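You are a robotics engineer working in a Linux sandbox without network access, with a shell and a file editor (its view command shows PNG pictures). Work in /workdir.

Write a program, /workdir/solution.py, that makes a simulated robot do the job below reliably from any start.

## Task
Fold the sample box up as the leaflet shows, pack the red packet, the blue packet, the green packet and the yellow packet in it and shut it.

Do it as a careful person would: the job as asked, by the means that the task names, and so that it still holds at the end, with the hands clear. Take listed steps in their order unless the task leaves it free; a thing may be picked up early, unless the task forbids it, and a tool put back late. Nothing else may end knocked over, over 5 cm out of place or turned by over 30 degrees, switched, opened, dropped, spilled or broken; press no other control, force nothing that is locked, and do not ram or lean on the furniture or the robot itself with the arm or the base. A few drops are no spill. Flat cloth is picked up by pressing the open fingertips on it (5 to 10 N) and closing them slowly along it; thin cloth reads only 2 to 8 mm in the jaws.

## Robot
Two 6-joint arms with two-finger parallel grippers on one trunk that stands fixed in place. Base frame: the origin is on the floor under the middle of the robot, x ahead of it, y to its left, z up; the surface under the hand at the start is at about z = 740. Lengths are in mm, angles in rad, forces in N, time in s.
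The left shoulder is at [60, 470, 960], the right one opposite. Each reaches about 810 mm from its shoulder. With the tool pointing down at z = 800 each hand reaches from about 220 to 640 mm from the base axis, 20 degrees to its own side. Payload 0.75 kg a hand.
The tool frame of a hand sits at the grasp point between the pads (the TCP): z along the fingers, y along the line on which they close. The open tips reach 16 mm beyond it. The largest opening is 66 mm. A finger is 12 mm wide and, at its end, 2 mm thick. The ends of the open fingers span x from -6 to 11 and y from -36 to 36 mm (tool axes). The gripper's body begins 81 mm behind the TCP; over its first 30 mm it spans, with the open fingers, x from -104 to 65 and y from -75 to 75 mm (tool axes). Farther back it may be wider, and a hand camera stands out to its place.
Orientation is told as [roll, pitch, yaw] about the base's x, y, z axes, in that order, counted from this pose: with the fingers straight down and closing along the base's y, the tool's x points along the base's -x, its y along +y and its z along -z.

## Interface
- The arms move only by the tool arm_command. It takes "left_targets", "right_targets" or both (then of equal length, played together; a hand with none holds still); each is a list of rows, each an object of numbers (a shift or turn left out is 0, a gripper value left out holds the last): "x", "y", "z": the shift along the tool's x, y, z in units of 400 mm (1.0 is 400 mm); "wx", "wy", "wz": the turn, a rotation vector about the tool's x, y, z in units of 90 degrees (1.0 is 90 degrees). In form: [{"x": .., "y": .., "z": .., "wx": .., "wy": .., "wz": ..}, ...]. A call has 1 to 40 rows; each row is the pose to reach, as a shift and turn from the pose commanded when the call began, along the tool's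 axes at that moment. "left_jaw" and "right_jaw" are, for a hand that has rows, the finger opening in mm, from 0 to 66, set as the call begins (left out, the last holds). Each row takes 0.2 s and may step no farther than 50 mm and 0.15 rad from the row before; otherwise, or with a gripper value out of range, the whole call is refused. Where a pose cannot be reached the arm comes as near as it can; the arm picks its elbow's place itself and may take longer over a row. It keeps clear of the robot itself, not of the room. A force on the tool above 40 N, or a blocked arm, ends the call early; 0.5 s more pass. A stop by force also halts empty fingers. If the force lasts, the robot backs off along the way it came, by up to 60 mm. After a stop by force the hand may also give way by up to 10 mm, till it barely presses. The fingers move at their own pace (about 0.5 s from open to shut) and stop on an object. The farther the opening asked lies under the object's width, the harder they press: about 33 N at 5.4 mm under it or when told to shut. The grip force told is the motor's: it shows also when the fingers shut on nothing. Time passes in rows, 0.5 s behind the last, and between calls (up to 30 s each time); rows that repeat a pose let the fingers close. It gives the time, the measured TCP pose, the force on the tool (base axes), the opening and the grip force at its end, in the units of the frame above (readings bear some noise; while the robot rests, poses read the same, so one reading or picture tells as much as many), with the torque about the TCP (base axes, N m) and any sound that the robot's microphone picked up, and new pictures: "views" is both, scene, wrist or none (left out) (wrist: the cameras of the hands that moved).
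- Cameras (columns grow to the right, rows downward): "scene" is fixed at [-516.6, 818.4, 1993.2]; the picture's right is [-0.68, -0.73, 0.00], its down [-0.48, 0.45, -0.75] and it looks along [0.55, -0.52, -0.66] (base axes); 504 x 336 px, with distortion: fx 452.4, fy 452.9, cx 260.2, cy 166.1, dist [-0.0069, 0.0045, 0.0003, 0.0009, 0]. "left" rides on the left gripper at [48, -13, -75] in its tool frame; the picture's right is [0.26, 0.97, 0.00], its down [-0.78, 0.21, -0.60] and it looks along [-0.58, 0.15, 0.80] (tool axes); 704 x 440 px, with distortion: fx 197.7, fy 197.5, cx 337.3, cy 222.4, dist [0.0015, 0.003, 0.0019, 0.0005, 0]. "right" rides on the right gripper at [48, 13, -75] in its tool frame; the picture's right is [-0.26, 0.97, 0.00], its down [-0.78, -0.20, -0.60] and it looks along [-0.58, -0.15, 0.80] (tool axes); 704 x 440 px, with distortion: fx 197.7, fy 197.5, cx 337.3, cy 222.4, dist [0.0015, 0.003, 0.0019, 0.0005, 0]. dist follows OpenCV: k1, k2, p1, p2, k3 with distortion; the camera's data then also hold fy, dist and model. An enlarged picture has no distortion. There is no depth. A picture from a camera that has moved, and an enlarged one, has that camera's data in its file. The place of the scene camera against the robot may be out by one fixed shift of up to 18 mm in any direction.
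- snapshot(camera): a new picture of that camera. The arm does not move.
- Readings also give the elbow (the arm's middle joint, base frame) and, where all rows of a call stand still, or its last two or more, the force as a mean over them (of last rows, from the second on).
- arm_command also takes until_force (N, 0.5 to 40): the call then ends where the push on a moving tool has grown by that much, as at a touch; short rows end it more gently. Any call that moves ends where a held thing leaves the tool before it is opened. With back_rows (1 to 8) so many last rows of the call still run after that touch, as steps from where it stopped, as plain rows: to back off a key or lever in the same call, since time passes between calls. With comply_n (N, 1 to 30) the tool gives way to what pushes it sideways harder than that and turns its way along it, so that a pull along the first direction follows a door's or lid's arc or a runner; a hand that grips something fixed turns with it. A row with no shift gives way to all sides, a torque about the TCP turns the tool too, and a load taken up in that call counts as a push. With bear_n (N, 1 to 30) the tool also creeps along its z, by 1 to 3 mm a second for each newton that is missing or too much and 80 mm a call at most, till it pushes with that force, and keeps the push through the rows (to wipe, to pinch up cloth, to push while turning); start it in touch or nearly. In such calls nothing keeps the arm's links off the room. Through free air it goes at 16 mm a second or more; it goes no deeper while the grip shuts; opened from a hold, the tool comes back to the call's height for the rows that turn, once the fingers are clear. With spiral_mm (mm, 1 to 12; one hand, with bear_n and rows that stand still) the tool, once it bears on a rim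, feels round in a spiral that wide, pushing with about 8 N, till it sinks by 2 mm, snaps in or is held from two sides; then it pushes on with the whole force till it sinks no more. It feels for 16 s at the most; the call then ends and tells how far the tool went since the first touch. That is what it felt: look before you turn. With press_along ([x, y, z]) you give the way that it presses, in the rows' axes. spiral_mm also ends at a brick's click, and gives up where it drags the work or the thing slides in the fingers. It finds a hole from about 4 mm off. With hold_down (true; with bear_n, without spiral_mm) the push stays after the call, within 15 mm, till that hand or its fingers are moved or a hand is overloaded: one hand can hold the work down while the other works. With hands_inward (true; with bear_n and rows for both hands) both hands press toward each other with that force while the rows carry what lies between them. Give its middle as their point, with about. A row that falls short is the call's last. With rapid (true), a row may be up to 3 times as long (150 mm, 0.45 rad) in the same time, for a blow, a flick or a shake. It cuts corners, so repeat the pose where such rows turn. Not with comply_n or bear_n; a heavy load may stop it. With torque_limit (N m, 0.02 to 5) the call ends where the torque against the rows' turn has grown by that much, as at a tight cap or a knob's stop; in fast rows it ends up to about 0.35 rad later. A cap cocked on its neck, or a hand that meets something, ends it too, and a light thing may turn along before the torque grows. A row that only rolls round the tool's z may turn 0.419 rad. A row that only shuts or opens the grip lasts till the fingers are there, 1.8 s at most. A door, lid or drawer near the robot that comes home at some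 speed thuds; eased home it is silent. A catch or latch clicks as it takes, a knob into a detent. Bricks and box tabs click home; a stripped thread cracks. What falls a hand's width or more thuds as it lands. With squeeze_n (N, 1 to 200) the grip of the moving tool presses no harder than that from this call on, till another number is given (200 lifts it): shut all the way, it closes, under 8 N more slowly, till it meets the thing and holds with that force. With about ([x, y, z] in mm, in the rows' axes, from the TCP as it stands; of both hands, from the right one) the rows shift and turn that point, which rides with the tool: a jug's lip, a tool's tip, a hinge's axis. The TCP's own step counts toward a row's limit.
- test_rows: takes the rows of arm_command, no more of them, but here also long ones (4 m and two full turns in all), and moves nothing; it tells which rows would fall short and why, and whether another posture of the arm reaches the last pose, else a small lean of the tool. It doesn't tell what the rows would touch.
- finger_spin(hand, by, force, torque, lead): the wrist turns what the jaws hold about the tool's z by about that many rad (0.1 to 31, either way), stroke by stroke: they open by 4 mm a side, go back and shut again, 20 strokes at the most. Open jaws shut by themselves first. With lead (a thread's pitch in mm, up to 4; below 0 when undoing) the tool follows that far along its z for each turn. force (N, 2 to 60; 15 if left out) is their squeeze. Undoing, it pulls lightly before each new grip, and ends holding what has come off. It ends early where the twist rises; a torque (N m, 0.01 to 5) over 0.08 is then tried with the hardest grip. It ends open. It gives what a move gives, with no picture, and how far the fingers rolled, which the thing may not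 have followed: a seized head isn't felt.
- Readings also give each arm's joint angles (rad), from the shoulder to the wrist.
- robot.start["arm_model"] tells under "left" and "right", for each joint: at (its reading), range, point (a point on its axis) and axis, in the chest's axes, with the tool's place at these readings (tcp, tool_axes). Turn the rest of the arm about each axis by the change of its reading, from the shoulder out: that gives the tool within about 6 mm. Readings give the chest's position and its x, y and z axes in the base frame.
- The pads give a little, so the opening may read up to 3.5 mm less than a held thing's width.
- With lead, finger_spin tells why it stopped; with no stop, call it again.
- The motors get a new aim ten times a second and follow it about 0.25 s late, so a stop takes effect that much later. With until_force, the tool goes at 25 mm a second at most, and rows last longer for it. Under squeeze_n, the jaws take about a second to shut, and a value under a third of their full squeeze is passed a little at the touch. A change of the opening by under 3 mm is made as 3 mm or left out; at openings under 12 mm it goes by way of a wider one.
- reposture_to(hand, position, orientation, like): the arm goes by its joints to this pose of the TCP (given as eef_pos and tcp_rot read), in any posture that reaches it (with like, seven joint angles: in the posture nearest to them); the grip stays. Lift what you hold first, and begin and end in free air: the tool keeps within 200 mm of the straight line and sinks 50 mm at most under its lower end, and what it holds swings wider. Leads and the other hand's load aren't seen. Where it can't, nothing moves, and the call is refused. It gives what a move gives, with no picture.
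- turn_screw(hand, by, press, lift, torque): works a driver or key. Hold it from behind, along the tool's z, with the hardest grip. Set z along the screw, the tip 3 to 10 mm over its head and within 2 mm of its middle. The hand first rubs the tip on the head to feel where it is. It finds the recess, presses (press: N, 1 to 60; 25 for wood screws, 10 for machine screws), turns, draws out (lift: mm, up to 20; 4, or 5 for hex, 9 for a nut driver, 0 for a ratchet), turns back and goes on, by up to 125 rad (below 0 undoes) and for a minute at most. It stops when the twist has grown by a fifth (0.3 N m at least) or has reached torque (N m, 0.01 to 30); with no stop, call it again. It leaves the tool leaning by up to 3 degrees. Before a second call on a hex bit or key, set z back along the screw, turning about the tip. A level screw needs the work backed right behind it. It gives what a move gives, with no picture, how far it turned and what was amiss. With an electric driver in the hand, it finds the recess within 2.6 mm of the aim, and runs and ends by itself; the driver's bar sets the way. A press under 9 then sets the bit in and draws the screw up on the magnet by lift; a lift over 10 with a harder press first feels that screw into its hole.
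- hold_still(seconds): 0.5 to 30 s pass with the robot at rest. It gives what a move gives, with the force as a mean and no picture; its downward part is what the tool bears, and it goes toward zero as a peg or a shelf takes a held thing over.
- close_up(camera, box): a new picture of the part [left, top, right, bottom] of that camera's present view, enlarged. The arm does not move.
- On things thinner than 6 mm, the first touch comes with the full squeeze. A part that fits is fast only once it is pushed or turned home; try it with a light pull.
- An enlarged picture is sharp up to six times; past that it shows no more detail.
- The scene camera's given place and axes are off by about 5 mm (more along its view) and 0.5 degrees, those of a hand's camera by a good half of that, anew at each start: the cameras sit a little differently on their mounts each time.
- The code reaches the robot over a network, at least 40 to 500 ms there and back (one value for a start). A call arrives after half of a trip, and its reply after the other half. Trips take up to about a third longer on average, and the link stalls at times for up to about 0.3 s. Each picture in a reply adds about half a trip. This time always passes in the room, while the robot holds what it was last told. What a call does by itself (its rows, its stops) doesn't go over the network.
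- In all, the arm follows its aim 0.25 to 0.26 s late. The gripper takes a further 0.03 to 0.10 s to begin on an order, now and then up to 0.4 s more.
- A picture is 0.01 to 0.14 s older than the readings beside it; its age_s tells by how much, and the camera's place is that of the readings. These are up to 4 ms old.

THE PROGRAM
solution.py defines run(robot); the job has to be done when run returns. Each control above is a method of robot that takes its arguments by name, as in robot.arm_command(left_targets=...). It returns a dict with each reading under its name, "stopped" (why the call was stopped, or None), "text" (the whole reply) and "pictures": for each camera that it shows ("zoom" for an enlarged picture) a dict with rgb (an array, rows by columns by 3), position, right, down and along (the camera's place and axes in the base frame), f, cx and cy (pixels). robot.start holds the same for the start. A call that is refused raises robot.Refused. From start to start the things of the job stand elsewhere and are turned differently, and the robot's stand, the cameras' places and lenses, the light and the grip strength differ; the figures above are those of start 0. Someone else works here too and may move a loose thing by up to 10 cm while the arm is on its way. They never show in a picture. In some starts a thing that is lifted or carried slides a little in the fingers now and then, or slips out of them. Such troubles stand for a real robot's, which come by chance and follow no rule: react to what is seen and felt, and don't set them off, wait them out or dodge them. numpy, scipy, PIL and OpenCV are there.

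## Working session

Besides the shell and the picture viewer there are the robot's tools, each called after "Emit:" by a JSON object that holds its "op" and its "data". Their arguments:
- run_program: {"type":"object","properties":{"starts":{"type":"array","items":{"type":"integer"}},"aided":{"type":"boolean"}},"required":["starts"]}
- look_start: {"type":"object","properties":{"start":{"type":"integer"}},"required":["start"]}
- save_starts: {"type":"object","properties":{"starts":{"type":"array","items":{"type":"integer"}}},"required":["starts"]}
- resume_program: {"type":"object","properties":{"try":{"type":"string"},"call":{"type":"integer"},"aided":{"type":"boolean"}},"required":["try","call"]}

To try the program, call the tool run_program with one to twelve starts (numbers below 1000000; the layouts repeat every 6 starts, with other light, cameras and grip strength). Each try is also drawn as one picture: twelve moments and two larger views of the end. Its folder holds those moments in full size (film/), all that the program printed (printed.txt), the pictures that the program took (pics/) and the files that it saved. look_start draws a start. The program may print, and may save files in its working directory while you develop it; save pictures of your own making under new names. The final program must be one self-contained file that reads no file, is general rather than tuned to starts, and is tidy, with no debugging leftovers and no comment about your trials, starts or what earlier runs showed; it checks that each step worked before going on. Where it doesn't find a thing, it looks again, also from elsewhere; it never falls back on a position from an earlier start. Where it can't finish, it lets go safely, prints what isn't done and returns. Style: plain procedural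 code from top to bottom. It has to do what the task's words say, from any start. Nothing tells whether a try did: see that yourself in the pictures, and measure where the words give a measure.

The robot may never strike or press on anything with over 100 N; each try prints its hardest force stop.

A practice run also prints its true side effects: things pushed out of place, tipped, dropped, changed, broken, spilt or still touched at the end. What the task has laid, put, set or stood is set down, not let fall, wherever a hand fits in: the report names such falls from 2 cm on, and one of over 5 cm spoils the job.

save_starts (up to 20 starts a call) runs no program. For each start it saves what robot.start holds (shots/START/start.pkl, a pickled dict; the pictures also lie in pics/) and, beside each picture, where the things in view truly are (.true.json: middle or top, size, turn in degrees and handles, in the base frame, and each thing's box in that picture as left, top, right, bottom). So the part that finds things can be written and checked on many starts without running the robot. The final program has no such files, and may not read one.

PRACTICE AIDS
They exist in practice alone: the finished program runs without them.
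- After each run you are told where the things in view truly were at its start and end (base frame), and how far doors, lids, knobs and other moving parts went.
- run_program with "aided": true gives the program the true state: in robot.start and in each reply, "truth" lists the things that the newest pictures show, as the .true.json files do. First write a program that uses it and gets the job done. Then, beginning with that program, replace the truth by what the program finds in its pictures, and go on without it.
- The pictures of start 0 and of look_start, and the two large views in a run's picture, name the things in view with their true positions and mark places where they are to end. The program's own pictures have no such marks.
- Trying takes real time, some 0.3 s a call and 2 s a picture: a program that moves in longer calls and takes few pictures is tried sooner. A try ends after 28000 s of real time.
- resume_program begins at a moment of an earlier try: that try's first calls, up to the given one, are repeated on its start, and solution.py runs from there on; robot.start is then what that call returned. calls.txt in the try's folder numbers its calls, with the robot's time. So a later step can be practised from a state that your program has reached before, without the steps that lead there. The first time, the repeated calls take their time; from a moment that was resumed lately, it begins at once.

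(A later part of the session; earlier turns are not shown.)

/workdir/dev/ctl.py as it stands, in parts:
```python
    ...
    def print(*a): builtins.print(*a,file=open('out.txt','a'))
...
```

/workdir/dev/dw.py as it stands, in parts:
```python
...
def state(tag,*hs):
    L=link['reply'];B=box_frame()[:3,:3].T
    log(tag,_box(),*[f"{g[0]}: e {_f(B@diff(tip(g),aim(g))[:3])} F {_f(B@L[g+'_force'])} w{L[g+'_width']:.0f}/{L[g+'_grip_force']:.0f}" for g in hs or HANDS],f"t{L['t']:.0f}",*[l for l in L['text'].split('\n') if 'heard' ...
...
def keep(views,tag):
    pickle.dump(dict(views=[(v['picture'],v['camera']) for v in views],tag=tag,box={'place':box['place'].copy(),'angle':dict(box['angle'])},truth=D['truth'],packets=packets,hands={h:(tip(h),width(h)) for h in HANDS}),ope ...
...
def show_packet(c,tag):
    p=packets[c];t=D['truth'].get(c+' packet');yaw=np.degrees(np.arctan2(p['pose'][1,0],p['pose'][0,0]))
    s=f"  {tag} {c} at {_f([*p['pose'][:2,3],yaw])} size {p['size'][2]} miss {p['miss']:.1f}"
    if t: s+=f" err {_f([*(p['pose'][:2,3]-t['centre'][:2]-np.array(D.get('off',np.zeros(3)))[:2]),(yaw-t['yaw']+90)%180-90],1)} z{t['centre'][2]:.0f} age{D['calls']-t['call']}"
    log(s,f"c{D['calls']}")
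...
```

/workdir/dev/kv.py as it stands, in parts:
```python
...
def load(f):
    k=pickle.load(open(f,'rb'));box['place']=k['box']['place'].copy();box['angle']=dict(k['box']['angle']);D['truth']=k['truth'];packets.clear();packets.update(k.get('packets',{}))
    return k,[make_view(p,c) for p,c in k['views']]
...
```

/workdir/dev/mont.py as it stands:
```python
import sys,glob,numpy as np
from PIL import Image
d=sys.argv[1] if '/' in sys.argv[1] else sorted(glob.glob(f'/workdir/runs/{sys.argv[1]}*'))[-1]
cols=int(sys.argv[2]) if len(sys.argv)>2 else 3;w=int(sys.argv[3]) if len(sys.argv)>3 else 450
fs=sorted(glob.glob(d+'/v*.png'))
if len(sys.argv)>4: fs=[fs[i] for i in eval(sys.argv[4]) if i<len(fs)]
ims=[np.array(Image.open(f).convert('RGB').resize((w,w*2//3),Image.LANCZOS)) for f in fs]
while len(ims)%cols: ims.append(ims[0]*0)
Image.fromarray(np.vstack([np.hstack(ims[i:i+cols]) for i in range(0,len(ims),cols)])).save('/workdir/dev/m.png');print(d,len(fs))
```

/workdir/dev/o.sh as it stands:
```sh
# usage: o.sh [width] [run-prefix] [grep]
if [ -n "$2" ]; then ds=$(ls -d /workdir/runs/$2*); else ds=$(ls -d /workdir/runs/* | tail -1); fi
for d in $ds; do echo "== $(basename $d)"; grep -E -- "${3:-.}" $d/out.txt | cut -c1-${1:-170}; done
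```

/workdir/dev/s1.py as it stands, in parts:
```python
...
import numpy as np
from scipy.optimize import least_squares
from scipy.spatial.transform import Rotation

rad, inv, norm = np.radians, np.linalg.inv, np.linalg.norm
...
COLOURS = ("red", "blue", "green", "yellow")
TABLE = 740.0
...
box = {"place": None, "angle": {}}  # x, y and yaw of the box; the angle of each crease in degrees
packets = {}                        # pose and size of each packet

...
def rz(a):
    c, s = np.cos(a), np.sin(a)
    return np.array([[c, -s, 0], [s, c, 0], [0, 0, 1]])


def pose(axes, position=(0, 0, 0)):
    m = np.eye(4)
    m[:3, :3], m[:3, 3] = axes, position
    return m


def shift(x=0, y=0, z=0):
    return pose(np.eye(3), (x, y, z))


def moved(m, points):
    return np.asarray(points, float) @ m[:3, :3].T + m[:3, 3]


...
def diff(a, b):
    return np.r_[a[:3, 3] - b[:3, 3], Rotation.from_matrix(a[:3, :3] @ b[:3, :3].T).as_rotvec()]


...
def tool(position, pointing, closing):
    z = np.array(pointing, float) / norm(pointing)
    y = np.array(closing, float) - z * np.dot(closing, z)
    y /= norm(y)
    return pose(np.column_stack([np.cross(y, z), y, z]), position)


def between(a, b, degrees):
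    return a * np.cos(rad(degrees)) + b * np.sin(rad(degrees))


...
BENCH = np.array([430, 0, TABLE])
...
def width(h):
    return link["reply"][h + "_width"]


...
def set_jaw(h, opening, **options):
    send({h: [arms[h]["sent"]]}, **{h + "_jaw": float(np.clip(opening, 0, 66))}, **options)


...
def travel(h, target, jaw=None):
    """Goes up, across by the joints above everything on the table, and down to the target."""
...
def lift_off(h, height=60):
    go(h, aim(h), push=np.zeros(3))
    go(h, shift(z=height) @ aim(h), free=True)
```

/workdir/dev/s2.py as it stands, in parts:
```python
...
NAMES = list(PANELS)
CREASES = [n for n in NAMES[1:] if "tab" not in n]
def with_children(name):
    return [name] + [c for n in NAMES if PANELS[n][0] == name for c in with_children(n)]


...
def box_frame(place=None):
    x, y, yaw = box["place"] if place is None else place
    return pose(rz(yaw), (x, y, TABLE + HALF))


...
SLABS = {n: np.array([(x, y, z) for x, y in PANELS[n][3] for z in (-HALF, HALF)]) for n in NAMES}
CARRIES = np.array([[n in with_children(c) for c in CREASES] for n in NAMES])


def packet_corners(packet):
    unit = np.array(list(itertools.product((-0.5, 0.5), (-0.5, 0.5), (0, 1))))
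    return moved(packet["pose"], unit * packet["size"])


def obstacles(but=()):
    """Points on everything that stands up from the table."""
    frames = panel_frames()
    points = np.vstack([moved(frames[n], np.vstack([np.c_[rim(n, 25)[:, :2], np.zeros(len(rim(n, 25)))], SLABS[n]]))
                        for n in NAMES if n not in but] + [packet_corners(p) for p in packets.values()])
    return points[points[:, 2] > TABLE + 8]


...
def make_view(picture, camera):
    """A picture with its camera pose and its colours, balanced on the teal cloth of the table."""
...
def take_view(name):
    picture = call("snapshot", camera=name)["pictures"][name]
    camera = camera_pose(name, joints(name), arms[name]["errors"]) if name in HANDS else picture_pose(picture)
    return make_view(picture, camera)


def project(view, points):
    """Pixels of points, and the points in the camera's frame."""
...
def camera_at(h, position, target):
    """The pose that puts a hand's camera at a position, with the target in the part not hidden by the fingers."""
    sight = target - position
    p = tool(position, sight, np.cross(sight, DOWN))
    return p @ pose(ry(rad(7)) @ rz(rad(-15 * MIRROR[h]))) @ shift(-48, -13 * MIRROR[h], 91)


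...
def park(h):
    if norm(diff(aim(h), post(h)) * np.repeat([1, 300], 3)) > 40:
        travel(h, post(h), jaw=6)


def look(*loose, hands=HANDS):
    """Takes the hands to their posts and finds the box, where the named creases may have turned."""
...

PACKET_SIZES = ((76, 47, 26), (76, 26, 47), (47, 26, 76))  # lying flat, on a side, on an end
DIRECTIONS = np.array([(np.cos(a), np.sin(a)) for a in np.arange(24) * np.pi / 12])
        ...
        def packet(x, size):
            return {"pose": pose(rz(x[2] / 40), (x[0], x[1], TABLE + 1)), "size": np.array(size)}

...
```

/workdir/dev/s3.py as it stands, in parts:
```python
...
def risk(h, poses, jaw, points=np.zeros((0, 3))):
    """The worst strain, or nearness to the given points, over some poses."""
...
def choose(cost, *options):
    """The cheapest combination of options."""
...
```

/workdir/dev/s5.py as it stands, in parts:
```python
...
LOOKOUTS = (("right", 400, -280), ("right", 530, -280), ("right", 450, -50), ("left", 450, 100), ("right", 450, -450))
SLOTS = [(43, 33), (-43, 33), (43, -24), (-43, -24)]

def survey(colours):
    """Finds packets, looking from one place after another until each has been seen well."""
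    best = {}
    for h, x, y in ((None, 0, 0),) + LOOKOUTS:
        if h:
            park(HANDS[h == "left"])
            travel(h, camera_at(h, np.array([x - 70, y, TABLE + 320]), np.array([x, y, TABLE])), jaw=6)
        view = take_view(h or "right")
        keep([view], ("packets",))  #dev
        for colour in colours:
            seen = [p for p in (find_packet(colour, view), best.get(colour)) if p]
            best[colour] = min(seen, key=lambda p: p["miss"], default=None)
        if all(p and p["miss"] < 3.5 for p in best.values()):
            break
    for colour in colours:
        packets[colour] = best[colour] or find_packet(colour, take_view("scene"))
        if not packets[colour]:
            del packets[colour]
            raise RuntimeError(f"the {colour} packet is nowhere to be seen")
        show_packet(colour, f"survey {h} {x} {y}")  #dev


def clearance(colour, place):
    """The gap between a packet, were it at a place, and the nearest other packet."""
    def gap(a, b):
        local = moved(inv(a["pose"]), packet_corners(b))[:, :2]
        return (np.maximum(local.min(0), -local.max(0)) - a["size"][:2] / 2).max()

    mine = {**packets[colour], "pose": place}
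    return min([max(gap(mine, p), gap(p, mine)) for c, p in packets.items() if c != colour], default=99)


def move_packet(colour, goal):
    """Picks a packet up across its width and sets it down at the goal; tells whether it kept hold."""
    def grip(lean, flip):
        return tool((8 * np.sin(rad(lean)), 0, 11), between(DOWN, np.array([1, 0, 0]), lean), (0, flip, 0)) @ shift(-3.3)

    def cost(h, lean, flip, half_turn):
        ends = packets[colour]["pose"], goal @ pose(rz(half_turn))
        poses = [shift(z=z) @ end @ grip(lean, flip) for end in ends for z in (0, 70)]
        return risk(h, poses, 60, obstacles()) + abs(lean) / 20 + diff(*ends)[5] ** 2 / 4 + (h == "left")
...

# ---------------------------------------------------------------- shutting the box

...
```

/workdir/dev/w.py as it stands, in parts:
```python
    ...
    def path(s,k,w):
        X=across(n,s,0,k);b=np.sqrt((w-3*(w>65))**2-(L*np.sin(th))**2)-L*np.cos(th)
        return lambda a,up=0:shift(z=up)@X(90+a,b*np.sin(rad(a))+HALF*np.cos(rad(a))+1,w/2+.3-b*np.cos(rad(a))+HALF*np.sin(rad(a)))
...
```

View /workdir/dev/m.png

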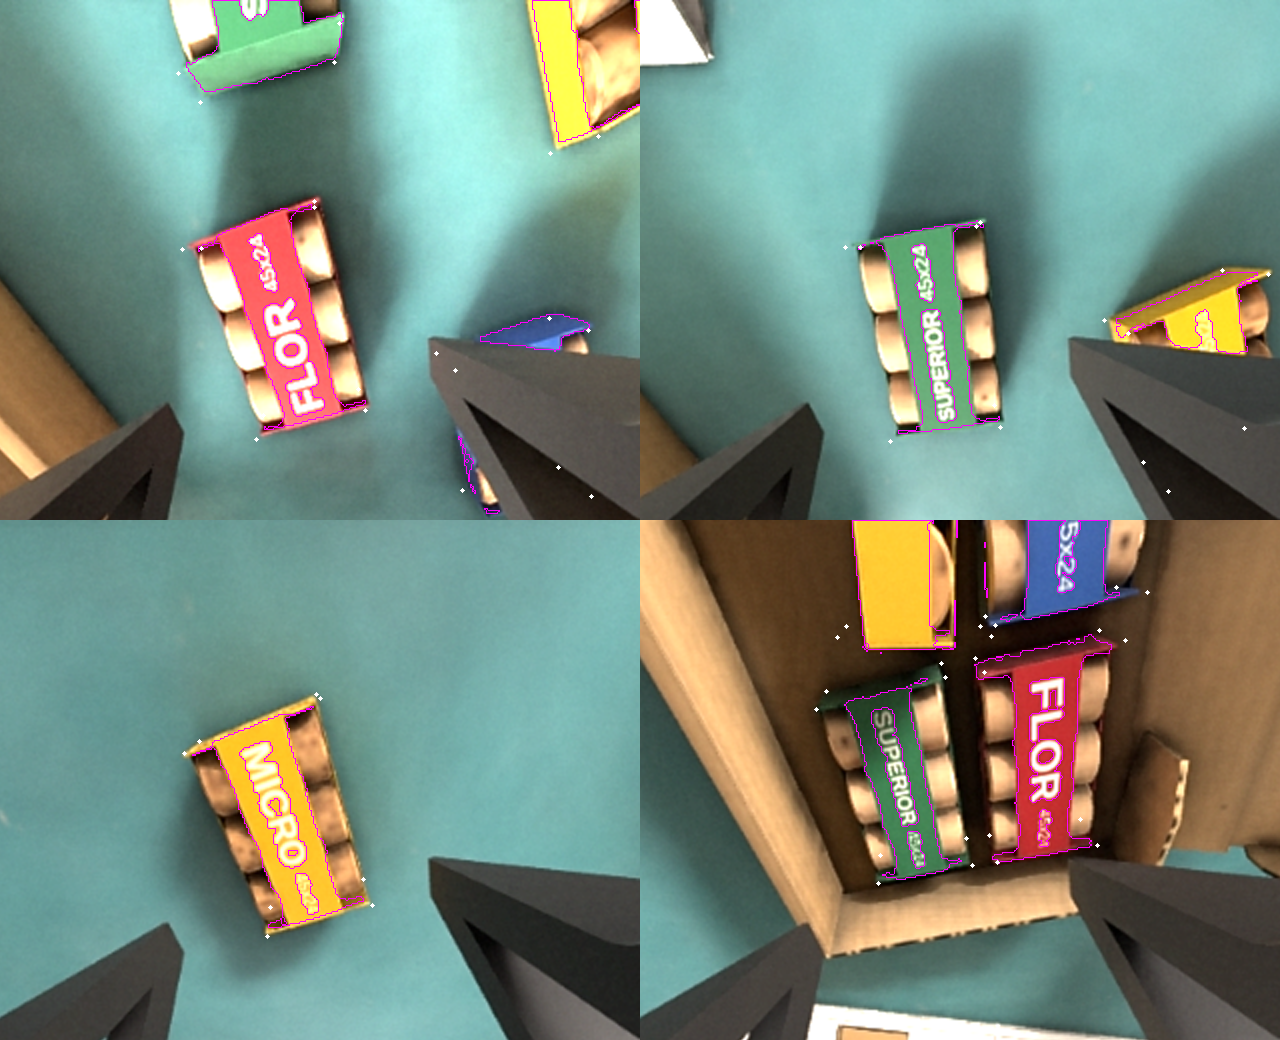

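```bash
cd /workdir && python3 - <<'EOF'
s=open('dev/s2.py').read()
i=s.index('PACKET_SIZES =')
s=s[:i]+'''def packet_faces(band):
    """The coloured faces of a packet, each with its outward direction: the band on top and the walls of the tray."""
    x, y, z = PACKET * (0.5, 0.5, 1)
    faces = [([(-x, -band, z), (x, -band, z), (x, band, z), (-x, band, z)], (0, 0, 1))]
    for s in (-1, 1):
        faces += [([(s * x, -y, 0), (s * x, y, 0), (s * x, y, z), (s * x, -y, z)], (s, 0, 0)),
                  ([(-x, s * y, 0), (x, s * y, 0), (x, s * y, 19), (-x, s * y, 19)], (0, s, 0))]
    return [np.array(part, float) for part in zip(*faces)]


def match_packet(view, patch, middle):
    """The pose of a packet near a point that covers a patch of pixels best, and the overlap, from 0 to 1."""
    left, top, columns, rows = cv2.boundingRect(patch) + np.array([-40, -40, 80, 80])
    patch = np.pad(patch, 40)[top + 40:top + 40 + rows, left + 40:left + 40 + columns]

    def place(x):
        return pose(rz(x[2] / 40), (x[0], x[1], TABLE + 1))

    def overlap(x):
        eye, drawn = moved(inv(place(x)), view["camera"][:3, 3]), np.zeros_like(patch)
        shown = corners[((eye - corners[:, 0]) * normals).sum(1) > 0]
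        for pixels in project(view, moved(place(x), shown))[0] - (left, top):
            cv2.fillConvexPoly(drawn, np.int32(pixels * 16), 1, shift=4)
        return (drawn & patch).sum() / (drawn | patch).sum()

    fits = []
    for corners, normals in (packet_faces(12), packet_faces(23)):  # right way up, or upside down
        x = max((np.r_[middle[:2], 40 * rad(a)] for a in range(0, 180, 15)), key=overlap)
        for step in (8, 8, 8, 4, 4, 4, 2, 2, 2, 1, 1, 1, 0.5, 0.5):
            for axis in np.eye(3):
                x = max((x, x + step * axis, x - step * axis), key=overlap)
        fits.append({"pose": place(x), "match": overlap(x)})
    return max(fits, key=lambda f: f["match"])


def find_packet(colour, view):
    """The packet that fits a patch of a colour on the table best, or None."""
    picture, camera = view["picture"], view["camera"]
    count, labels = cv2.connectedComponents(cv2.dilate(view[colour].astype(np.uint8), np.ones((7, 7))))
    fits = []
    for label in range(1, count):
        patch = ((labels == label) & view[colour]).astype(np.uint8)
        centre = np.argwhere(patch).mean(0)[::-1]
        ray = camera[:3, :3] @ np.r_[(centre - (picture["cx"], picture["cy"])) / picture["f"], 1]
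        depth = (TABLE + 22 - camera[2, 3]) / ray[2]
        middle, scale = camera[:3, 3] + depth * ray, depth / picture["f"]
        if depth > 0 and patch.sum() * scale ** 2 > 250 and norm((middle - BENCH)[:2] * (1.4, 1)) < 600:
            lettering = np.ones((int(3 / scale) * 2 + 1,) * 2)
            fits.append(match_packet(view, cv2.morphologyEx(patch, cv2.MORPH_CLOSE, lettering), middle))
    return max(fits, key=lambda f: f["match"], default=None)
'''
s=s.replace('''def packet_corners(packet):
    unit = np.array(list(itertools.product((-0.5, 0.5), (-0.5, 0.5), (0, 1))))
    return moved(packet["pose"], unit * packet["size"])


''','''PACKET = np.array([76, 47, 26.0])
PACKET_CORNERS = np.array(list(itertools.product((-0.5, 0.5), (-0.5, 0.5), (0, 1)))) * PACKET


''').replace('CARRIES = np.array([[n in with_children(c) for c in CREASES] for n in NAMES])\n\n\nPACKET','CARRIES = np.array([[n in with_children(c) for c in CREASES] for n in NAMES])\nPACKET')
s=s.replace('[packet_corners(p) for p in packets.values()]','[moved(p["pose"], PACKET_CORNERS) for p in packets.values()]')
open('dev/s2.py','w').write(s)
s=open('dev/s1.py').read().replace('from scipy.optimize import least_squares\n','').replace('# pose and size of each packet','# pose of each packet, and how well it matched its picture');open('dev/s1.py','w').write(s)
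EOF
cat > /tmp/hv2.py <<'EOF'
import sys;sys.path.insert(0,'/workdir/dev')
from dw import *
for f in sorted(glob.glob('/workdir/runs/064_start7/k*.pkl'))[:44]:
    k=pickle.load(open(f,'rb'));v=make_view(*k['views'][-1]);s=f[-8:-4]+f" z{v['camera'][2,3]-740:.0f}";t0=time.time()
    for c in COLOURS:
        p=find_packet(c,v);t=k['truth'].get(c+' packet')
        if p and t:
            e=p['pose'][:2,3]-t['centre'][:2]-k['box']['place'][:2]*0-(0.5,1.5);a=(np.degrees(np.arctan2(p['pose'][1,0],p['pose'][0,0]))-t['yaw']+90)%180-90
            s+=f" | {c[0]} {p['match']:.2f} {e[0]:5.1f},{e[1]:5.1f},{a:3.0f}"+('*' if t['centre'][2]>760 else ' ')
        else: s+=' |'+' '*24
    print(s,round(time.time()-t0,1))
EOF
python3 /tmp/hv2.py
```

```text
0449 z375 | r 0.55   0.9, -1.1,  3  |                         |                         |                         0.1
0451 z317 | r 0.62   2.1, -1.6,  3  | b 0.70   0.9, -1.1,  1  | g 0.30 -23.9, -1.1, 16  | y 0.51   3.1, -0.6,  0  0.1
0453 z317 | r 0.27  39.8,-24.4,-74  |                         | g 0.57   0.2, -2.1, -1  | y 0.66   2.1, -0.5, -0  0.1
0456 z177 | r 0.87   1.4, -1.8,  1  | b 0.13  41.9, -1.3, 46  | g 0.28 -32.4, -1.0,-19  | y 0.32 -27.7, 17.6, 75  0.1
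0461 z177 | r 0.83   1.3, -1.9,  0  |                         | g 0.57   2.4, -1.5,  1  | y 0.38 -13.3, 13.0, 65  0.1
0464 z190 | r 0.90   1.6, -1.4,  1  | b 0.59   1.2, -0.8, -1  | g 0.69   0.5, -2.7, -1  | y 0.36  -3.4,  1.0, 16  0.1
0469 z159 | r 0.88   1.8, -0.9,  1  | b 0.65   1.0, -0.1, -1  | g 0.63  -0.9,  0.4,  3  | y 0.28 -37.0,  3.8,-83  0.1
0471 z130 | r 0.92   0.9, -1.2,  0  | b 0.65   0.5,  0.0, -2  | g 0.37  -2.3,  0.9,  5  | y 0.31  -8.6,-16.8,-57  0.1
0482 z151 |                         | b 0.87   1.3, -2.6,  1  |                         |                         0.1
0492 z179 | r 0.16  19.5, 22.0,-90  |                         | g 0.71   1.2, -2.3,  1  | y 0.32  34.4, 10.5, 64  0.1
0497 z176 |                         |                         | g 0.72   1.6, -1.2, -1  | y 0.38  22.8,  4.3, -2  0.1
0499 z201 | r 0.17  19.6, 20.7,-87  |                         | g 0.69   0.6, -1.8,  1  | y 0.46   5.9, -8.9, 22  0.1
0504 z168 |                         |                         | g 0.77   0.3, -1.7,  1  | y 0.52  14.9,  2.9, -0  0.1
0506 z203 |                         |                         | g 0.67  -0.2, -2.0,  1  | y 0.49   2.3, -7.8, 17  0.1
0509 z142 |                         |                         | g 0.89   1.6, -0.9, -0  | y 0.85   2.1,  0.9,  0  0.1
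0519 z174 |                         |                         |                         | y 0.76   1.5, -1.0,  0  0.0
0524 z168 |                         |                         |                         | y 0.75   2.4, -1.8, -1  0.0
0526 z151 |                         |                         |                         | y 0.79   2.0, -1.2,  0  0.0
0537 z372 | r 0.22  19.7,  6.7,  1  | b 0.20   2.1, -2.4,  1  | g 0.29  -2.6,  2.5,  0  | y 0.19  24.9, 14.0, 90  0.2
0538 z372 | r 0.27   0.6,  1.7, -3  | b 0.22   1.1,  1.1,  1  | g 0.29  -3.2,  2.4,  0  | y 0.20  24.6, 15.9,-89  0.2
0540 z318 | r 0.49   2.5,  0.9,  2  | b 0.41   2.2, -0.4, -1  | g 0.39   8.2,  1.3,  3  | y 0.51   2.9, -0.1,  0  0.1
0542 z318 | r 0.25  23.7, -1.1, -5  |                         | g 0.38  10.6,  1.8,  2  |                         0.1
0544 z317 | r 0.69   1.8, -1.6, -0  | b 0.51  21.4,  3.8, -0  | g 0.60   2.7, -0.4,  0  | y 0.68   9.2,  0.1, -0  0.1
0547 z316 | r 0.49   1.4, -2.6, -0  | b 0.40  29.5,  6.0, -0  | g 0.44   0.8, -1.7,  0  | y 0.50  17.5,  2.1, -0  0.1
0550 z318 | r 0.16  26.6, 71.9, 73  |                         | g 0.29   6.6,  8.0, 22  | y 0.12   7.6, 62.0,-84  0.1
0552 z191 | r 0.46 -17.9, -7.3, -0  | b 0.63  -3.9, -2.7,  2  | g 0.30 -29.2,-10.1, -1  | y 0.74  -0.1, -2.9, -0  0.1
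0554 z191 | r 0.59   0.4, -3.3, -3  | b 0.71  -3.1, -3.1,  2  | g 0.24 -32.0,-10.0, -9  | y 0.76  -0.1, -2.8,  0  0.1
0559 z142 | r 0.57  -9.8, -4.8, -1  | b 0.68  -7.4, -4.6,  2  | g 0.29   4.3,-26.8,-66  | y 0.48  16.9,-11.7, 27* 0.2
0562 z318 | r 0.44   3.3,  1.1,  2  | b 0.37   1.0,  0.1, -2  | g 0.36  10.4,  3.5,  4  | y 0.65   2.4, 13.0, -2* 0.2
0564 z318 | r 0.30  31.7, 11.7, 11  |                         | g 0.38   8.1,  1.0, -4  |                         0.1
0566 z319 | r 0.69   1.7, -0.9,  2  | b 0.48  24.8,  3.0, -1  | g 0.58   3.8, -1.9,  3  | y 0.72  19.1, -3.9,  2* 0.1
0569 z314 | r 0.48   0.5, -2.1,  0  | b 0.36  23.4,  4.1, -2  | g 0.40   1.2, -0.9,  0  | y 0.60  25.8,-17.0,  0* 0.1
0572 z318 | r 0.25  17.2, 71.8, 87  |                         | g 0.28   5.2,  8.0, 11  | y 0.29  26.3, 34.0, 90* 0.1
0574 z196 | r 0.82   2.1, -1.0,  1  | b 0.30  38.3,  6.3, -4  | g 0.64   4.2, -1.3,  0  | y 0.52   4.6, -4.9,  1* 0.1
0579 z142 | r 0.42 -18.6, -6.3,  1  | b 0.37  45.5,  8.9,  3  | g 0.63   9.2,  0.4,  0  | y 0.65   7.0, -2.2, -0* 0.1
0581 z319 | r 0.43   2.1,  1.3,  2  | b 0.37   2.8,  0.2, -2  | g 0.36   6.6,  1.1,  1  | y 0.56   1.0, 14.0,  0* 0.1
0583 z317 | r 0.25  26.1,  0.6,  1  |                         | g 0.39   8.0,  0.4,  0  |                         0.2
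0585 z319 | r 0.65   0.6, -1.2,  2  | b 0.48  22.7,  2.9,  3  | g 0.57   4.5,  0.2,  1  | y 0.74  16.9, -2.4,  0* 0.3
0588 z196 | r 0.67   0.4, -1.0,  1  |                         | g 0.72   0.6, -1.0,  1  | y 0.65  -7.9, -6.8,  0* 0.1
0591 z187 | r 0.81   1.7, -0.6,  1  |                         | g 0.79   2.8, -0.7,  1  |                         0.1
0594 z192 | r 0.66   0.4, -1.3, -0  |                         | g 0.72   0.5, -1.5,  0  | y 0.70  -8.9, -6.1,  2* 0.1
0596 z204 | r 0.41  12.7,  1.1,  1  |                         | g 0.66  -0.1, -2.0,  2  | y 0.59  -8.1, -7.6,  5* 0.1
0601 z170 | r 0.30  42.9,  6.2, -5  |                         | g 0.66  -2.0, -3.1, -1  | y 0.34   7.0, -6.0,  8* 0.1
0604 z319 | r 0.46   2.6,  1.5,  2  | b 0.37   3.5,  0.3, -3  | g 0.36   9.9,  0.9,  3  | y 0.58   2.4, 13.2,  3* 0.2
```

```bash
cd /workdir && cat > /tmp/hv.py <<'EOF'
import sys;sys.path.insert(0,'/workdir/dev')
from dw import *
from PIL import Image
ims=[]
for n in sys.argv[1:]:
    k=pickle.load(open(f'/workdir/runs/064_start7/k{int(n):04d}.pkl','rb'))
    v=make_view(*k['views'][-1]);im=v['picture']['rgb'].astype(float);im=np.clip(im*100/np.median(im),0,255).astype(np.uint8)
    u,w=project(v,np.array([408,-24,760.]))[0].astype(int);w=max(w,60)
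    im=cv2.resize(im,None,fx=4,fy=4,interpolation=cv2.INTER_CUBIC)
    for c in COLOURS:
        cs,_=cv2.findContours(cv2.resize(v[c].astype(np.uint8),None,fx=4,fy=4,interpolation=cv2.INTER_NEAREST),cv2.RETR_LIST,cv2.CHAIN_APPROX_NONE);cv2.drawContours(im,cs,-1,(255,0,255),1)
    ims.append(im[4*w-240:4*w+240,4*u-300:4*u+300])
Image.fromarray(np.hstack(ims)).save('/workdir/dev/m.png');print('ok')
EOF
python3 /tmp/hv.py 538 544
```

```text
ok
```

View /workdir/dev/m.png

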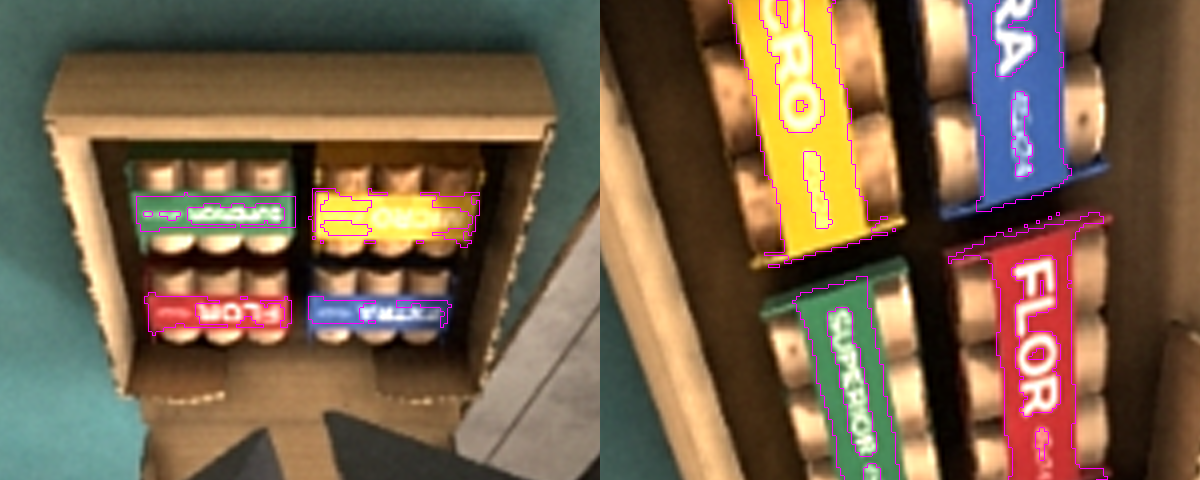

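```bash
cd /workdir && python3 - <<'EOF'
s=open('dev/s5.py').read()
i=s.index('def survey(');j=s.index('# ---------------------------------------------------------------- shutting')
s=s[:i]+'''def survey(colours):
    """Finds packets, looking from one place after another until each has been seen well."""
    seen = {colour: [] for colour in colours}
    for h, x, y in LOOKOUTS:
        park(HANDS[h == "left"])
        travel(h, camera_at(h, np.array([x - 70, y, TABLE + 320]), np.array([x, y, TABLE])), jaw=6)
        view = take_view(h)
        keep([view], ("packets",))  #dev
        for colour in colours:
            seen[colour] += filter(None, [find_packet(colour, view)])
        if all(any(p["match"] > 0.5 for p in found) for found in seen.values()):
            break
    for colour in colours:
        packets[colour] = max(seen[colour], key=lambda p: p["match"], default=None) or find_packet(colour, take_view("scene"))
        if not packets[colour]:
            del packets[colour]
            raise RuntimeError(f"the {colour} packet is nowhere to be seen")
        show_packet(colour, f"survey {h} {x} {y}")  #dev


def confirm(h, colour):
    """Looks down at a packet between the open fingers; tells whether it lies where it was thought to."""
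    view, expected = take_view(h), packets[colour]["pose"]
    keep([view], ("packets",))  #dev
    seen = find_packet(colour, view)
    if not seen or seen["match"] < 0.2:
        survey([colour])
        return False
    seen["pose"] = min((seen["pose"] @ pose(rz(a)) for a in (0, np.pi)), key=lambda p: abs(diff(p, expected)[5]))
    packets[colour] = seen
    show_packet(colour, "confirm")  #dev
    return seen["match"] > 0.45 and norm(diff(seen["pose"], expected) * np.repeat([1, 50], 3)) < 12


def clearance(colour, place):
    """The gap between a packet, were it at a place, and the nearest other packet."""
    def gap(a, b):
        local = moved(inv(a) @ b, PACKET_CORNERS)[:, :2]
        return (np.maximum(local.min(0), -local.max(0)) - PACKET[:2] / 2).max()

    return min([max(gap(place, p["pose"]), gap(p["pose"], place)) for c, p in packets.items() if c != colour], default=99)


def move_packet(colour, goal):
    """Picks a packet up across its width, sets it down at the goal and looks where it has got to."""
    def grip(lean, flip):
        return tool((8 * np.sin(rad(lean)), 0, 11), between(DOWN, np.array([1, 0, 0]), lean), (0, flip, 0)) @ shift(-3.3)

    def cost(h, lean, flip, half_turn):
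        ends = packets[colour]["pose"], goal @ pose(rz(half_turn))
        poses = [shift(z=z) @ end @ grip(lean, flip) for end in ends for z in (0, 70)]
        return risk(h, poses, 60, around) + abs(lean) / 20 + diff(*ends)[5] ** 2 / 4 + (h == "left")

    around = obstacles()
    h, *style, half_turn = choose(cost, HANDS, (0, -10, 10, -20, 20, -28, 28), (1, -1), (0, np.pi))
    park(HANDS[h == "left"])
    travel(h, shift(z=55) @ packets[colour]["pose"] @ grip(*style), jaw=66)
    if not confirm(h, colour):
        return
    take, leave = packets[colour]["pose"] @ grip(*style), goal @ pose(rz(half_turn)) @ grip(*style)
    go(h, [shift(z=40) @ take, take], step=12, rest=1, free=True)
    set_jaw(h, 30, squeeze_n=7)
    state("  grip", h)  #dev
    leave = shift(z=tip(h)[2, 3] - take[2, 3]) @ leave
    for target in (shift(z=72) @ take, shift(z=72) @ leave, shift(z=10) @ leave, shift(z=-1) @ leave):
        if not 41 < width(h) < 53:
            set_jaw(h, 60)
            lift_off(h)
            return survey([colour])
        go(h, target, step=np.clip(norm(diff(target, aim(h))[:3]) / 3, 4, 20), rest=1)
        state("  carry", h)  #dev
    set_jaw(h, width(h) + 7)
    lift_off(h, 62)
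    set_jaw(h, 66)
    packets[colour]["pose"] = goal
    confirm(h, colour)


def is_packed(colour):
    return (np.abs(moved(inv(box_frame()) @ packets[colour]["pose"], PACKET_CORNERS)[:, :2] - (0, 4)) < (94, 72)).all()


def pack():
    """Lays the packets in the box, and looks whether they are all there."""
    places = SLOTS + list(itertools.product((50, -50, 0), range(48, -41, -4)))
    survey(COLOURS)
    for _ in range(24):
        colour = next(itertools.filterfalse(is_packed, COLOURS), None)
        if colour:
            goals = [box_frame() @ shift(x, y, HALF) for x, y in places]
            move_packet(colour, max(goals, key=lambda g: min(clearance(colour, g), 5)))
            continue
        view = look("back")[-1]
        seen = {c: find_packet(c, view) for c in COLOURS}
        astray = [c for c, p in seen.items() if not p or norm(diff(p["pose"], packets[c]["pose"])[:2]) > 40]
        if astray:
            survey(astray)
        if all(map(is_packed, COLOURS)):
            return
    raise RuntimeError("the packets would not all go into the box")


'''+s[j:]
open('dev/s5.py','w').write(s)
s=open('dev/dw.py').read().replace("size {p['size'][2]} miss {p['miss']:.1f}","match {p['match']:.2f}");open('dev/dw.py','w').write(s)
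EOF
python3 -c "
import sys;sys.path.insert(0,'/workdir/dev');import dw"
```

```text
(no output)
```

Emit:
{"op": "resume_program", "data": {"try": "063_start7", "call": 448, "aided": true}}

```text
start 7: the program ran to its end; ended at 1557 s after 94 calls; force stops 0; side effects: none; picture: runs/065_start7/film.png
truly, at the start (base frame, mm): sample box middle [414.0, 0.0, 741.0], turned 2.0 degrees; red packet middle [400.0, -215.0, 753.0], turned 3.0 degrees; sample box inside top [413.0, 2.0, 743.0], turned 2.0 degrees; blue packet middle [336.0, -303.0, 753.0], turned 5.0 degrees; green packet middle [517.0, -230.0, 753.0], turned -2.0 degrees; yellow packet middle [477.0, -335.0, 753.0], turned 14.0 degrees; sample box left side middle [287.0, -4.0, 741.0], turned to 0.0 degrees (shut 90.0, open 0.0); sample box left back ear middle [283.0, 102.0, 741.0], turned to 0.0 degrees (shut 90.0, open 0.0); sample box left front ear middle [291.0, -111.0, 741.0], turned to -0.0 degrees (shut 90.0, open 0.0); sample box back wall middle [410.0, 107.0, 741.0], turned to -0.0 degrees (shut 90.0, open 0.0); sample box front wall middle [417.0, -106.0, 741.0], turned to -0.0 degrees (shut 90.0, open 0.0); sample box wall top middle [418.0, -135.0, 741.0], turned to -0.0 degrees (shut 90.0, open 0.0); sample box inner wall middle [419.0, -162.0, 741.0], turned to -0.0 degrees (shut 90.0, open 0.0); sample box left lid wing middle [290.0, 208.0, 741.0], turned to 0.0 degrees (shut 90.0, open 0.0); sample box lid middle [406.0, 209.0, 741.0], turned to 0.0 degrees (shut 90.0, open 0.0); sample box right side middle [540.0, 5.0, 741.0], turned to 0.0 degrees (shut 90.0, open 0.0)
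truly, at the end (base frame, mm): sample box middle [405.0, -28.0, 741.0], turned 15.0 degrees; sample box inside top [405.0, -26.0, 743.0], turned 15.0 degrees; sample box wall top middle [425.0, -103.0, 792.0], turned to 87.7 degrees (shut 90.0, open 0.0); sample box front wall middle [426.0, -107.0, 767.0], turned to 89.4 degrees (shut 90.0, open 0.0); sample box inner wall middle [424.0, -100.0, 767.0], turned to 91.5 degrees (shut 90.0, open 0.0); sample box lid flap middle [423.0, -95.0, 764.0], turned to 84.9 degrees (shut 90.0, open 0.0); sample box right front ear middle [495.0, -85.0, 767.0], turned to 89.6 degrees (shut 90.0, open 0.0); sample box lid middle [403.0, -21.0, 788.0], turned to 94.8 degrees (shut 90.0, open 0.0); sample box right lid wing middle [498.0, 2.0, 769.0], turned to 87.9 degrees (shut 90.0, open 0.0); sample box right side middle [503.0, -1.0, 767.0], turned to 89.7 degrees (shut 90.0, open 0.0); sample box left side middle [307.0, -54.0, 767.0], turned to 89.7 degrees (shut 90.0, open 0.0); sample box back wall middle [384.0, 52.0, 767.0], turned to 87.6 degrees (shut 90.0, open 0.0); leaflet middle [750.0, 19.0, 873.0], turned -100.0 degrees
truly, parts that move: sample box left side turns from 90 (shut) to 0 (open) degrees: 0 at the start, 0 to 89.7 on the way, 89.7 at the end; sample box left back ear turns from 90 (shut) to 0 (open) degrees: 0 at the start, 0 to 83.6 on the way, 83.5 at the end; sample box left front ear turns from 90 (shut) to 0 (open) degrees: -0 at the start, -0 to 89.6 on the way, 89.6 at the end; sample box back wall turns from 90 (shut) to 0 (open) degrees: -0 at the start, -0 to 90.5 on the way, 87.6 at the end; sample box front wall turns from 90 (shut) to 0 (open) degrees: -0 at the start, -0 to 89.6 on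 the way, 89.4 at the end; sample box wall top turns from 90 (shut) to 0 (open) degrees: -0 at the start, -0 to 87.7 on the way, 87.7 at the end; sample box inner wall turns from 90 (shut) to 0 (open) degrees: -0 at the start, -0 to 98.8 on the way, 91.5 at the end; sample box left lid wing turns from 90 (shut) to 0 (open) degrees: 0 at the start, 0 to 87.9 on the way, 87.9 at the end
```

```bash
cd /workdir && sh dev/o.sh 190 065 | grep -v carry
```

```text
== 065_start7
resume /workdir/runs/063_start7/ck_E.pkl -1.1
  survey right 530 -280 red at 403,-215,6 match 0.62 err 3.0,-1.6,2.7 z753 age0 c452
  survey right 530 -280 blue at 338,-303,6 match 0.72 err 1.8,-1.4,0.7 z753 age1 c452
  survey right 530 -280 green at 517,-231,-4 match 0.57 err 0.0,-2.3,-1.6 z753 age0 c452
  survey right 530 -280 yellow at 479,-334,14 match 0.65 err 1.9,-1.1,-0.4 z753 age0 c452
  choose move_packet ('right', 20, 1, 0) 1.6
  confirm red at 402,-215,3 match 0.93 err 1.8,-1.2,-0.1 z753 age0 c454
  grip  box 407,-25,15 r: e -2,-1,-3 F 0,-1,2 w46/6 t1346
  confirm red at 442,20,15 match 0.93 err 1.5,-1.5,0.0 z756 age0 c465
  choose move_packet ('right', 0, -1, 0) 0.0
  confirm blue at 338,-305,6 match 0.85 err 1.2,-3.6,0.7 z753 age0 c468
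  grip  box 407,-25,15 r: e -2,-2,-3 F 1,-0,3 w46/7 t1381
  confirm blue at 360,-2,15 match 0.82 err 1.1,-2.5,0.0 z756 age0 c479
  choose move_packet ('right', 10, 1, 0) 0.7
  confirm green at 519,-229,-2 match 0.81 err 1.5,-0.5,-0.1 z753 age0 c482
  grip  box 407,-25,15 r: e -0,-1,-1 F -0,0,3 w46/7 t1415
  confirm green at 457,-37,14 match 0.80 err 2.9,-1.2,-0.7 z756 age0 c493
  choose move_packet ('right', 0, 1, 0) 0.0
  confirm yellow at 479,-335,14 match 0.79 err 1.8,-1.2,0.3 z753 age0 c495
  grip  box 407,-25,15 r: e -1,-0,-1 F 1,1,4 w46/7 t1441
  confirm yellow at 372,-60,14 match 0.80 err 1.8,-1.3,-0.4 z756 age0 c506
look err 1.5,-1.2,-0.3 nbe-6 fbe-2 front-2 tuck+6 | 0.04 |  box 407,-25,15 c509 t1466 r131 cpu2
checkpoint packed call 509 t1466
  choose shut (-35, 0, 1) 0.7
  choose shut (0, 1) 0.0
 horn  box 407,-23,15 r: e 0,1,1 F -4,-1,2 w16/0 t1478
 horn  box 407,-23,15 r: e -2,3,-5 F 3,-3,13 w18/14 t1480
 80.0 back=75 lid=8 box 406,-23,15 l: e -1,0,1 F -3,5,-0 w0/4 r: e -3,3,-5 F 3,-4,14 w18/13 t1493
 100 back=90 lid=10 box 406,-23,15 l: e -3,-1,0 F -3,6,-0 w0/4 r: e -3,3,-5 F 3,-3,14 w18/14 t1495
 120 lid=30 box 406,-23,15 l: e -2,-1,1 F -3,6,2 w0/4 r: e -3,3,-5 F 3,-2,14 w18/14 t1497
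 130 lid=40 box 406,-23,15 l: e -2,-2,1 F -2,7,2 w0/4 r: e -3,3,-5 F 3,-2,14 w18/14 t1498
 140 lid=50 box 406,-23,15 l: e -2,-2,-0 F -3,6,1 w0/4 r: e -3,3,-5 F 3,-3,15 w18/13 t1500
 150 lid=60 box 406,-23,15 l: e -2,-1,-1 F -2,6,2 w0/4 r: e -3,3,-5 F 3,-3,14 w18/13 t1503
 160 top=85 inner=94 lid=68 tuck=91 fw=87 box 406,-23,15 l: e -1,-0,2 F -2,9,6 w0/4 r: e -3,3,-6 F 4,-4,14 w18/12 t1505
 172 fs=89 top=88 inner=92 back=90 lid=84 tuck=106 box 406,-23,15 l: e -1,3,-6 F -2,8,4 w0/4 r: e -3,3,-6 F 5,-4,14 w18/12 t1508
STOP stopped in row 3 (right hand): the held thing left the tool; the commanded pose is now the measured one []
 horn out back=87 lid=88 tuck=91 box 406,-28,15 l: e -4,1,-6 F -2,3,-0 w0/4 r: e 2,1,7 F 5,1,-2 w17/0 t1514
 home back=88 lid=93 tuck=87 nw=88 fw=88 box 405,-28,15 l: e -3,1,-5 F 1,-3,5 w0/4 t1516
 off lid=95 tuck=85 box 405,-28,15 l: e 0,-2,10 F -0,0,-3 w0/4 t1532
look err -0.1,1.2,-0.2 nbe-6 fbe-2 front-2 top-8 inner+9 back+2 lid-4 | 0.04 |  box 405,-28,15 c540 t1544 r235 cpu3
 end  box 405,-28,15 l: e 0,2,1 F 1,-3,1 w6/0 t1556
```

```bash
cd /workdir; python3 dev/mont.py 065 2 600
```

```text
/workdir/runs/065_start7 4
```

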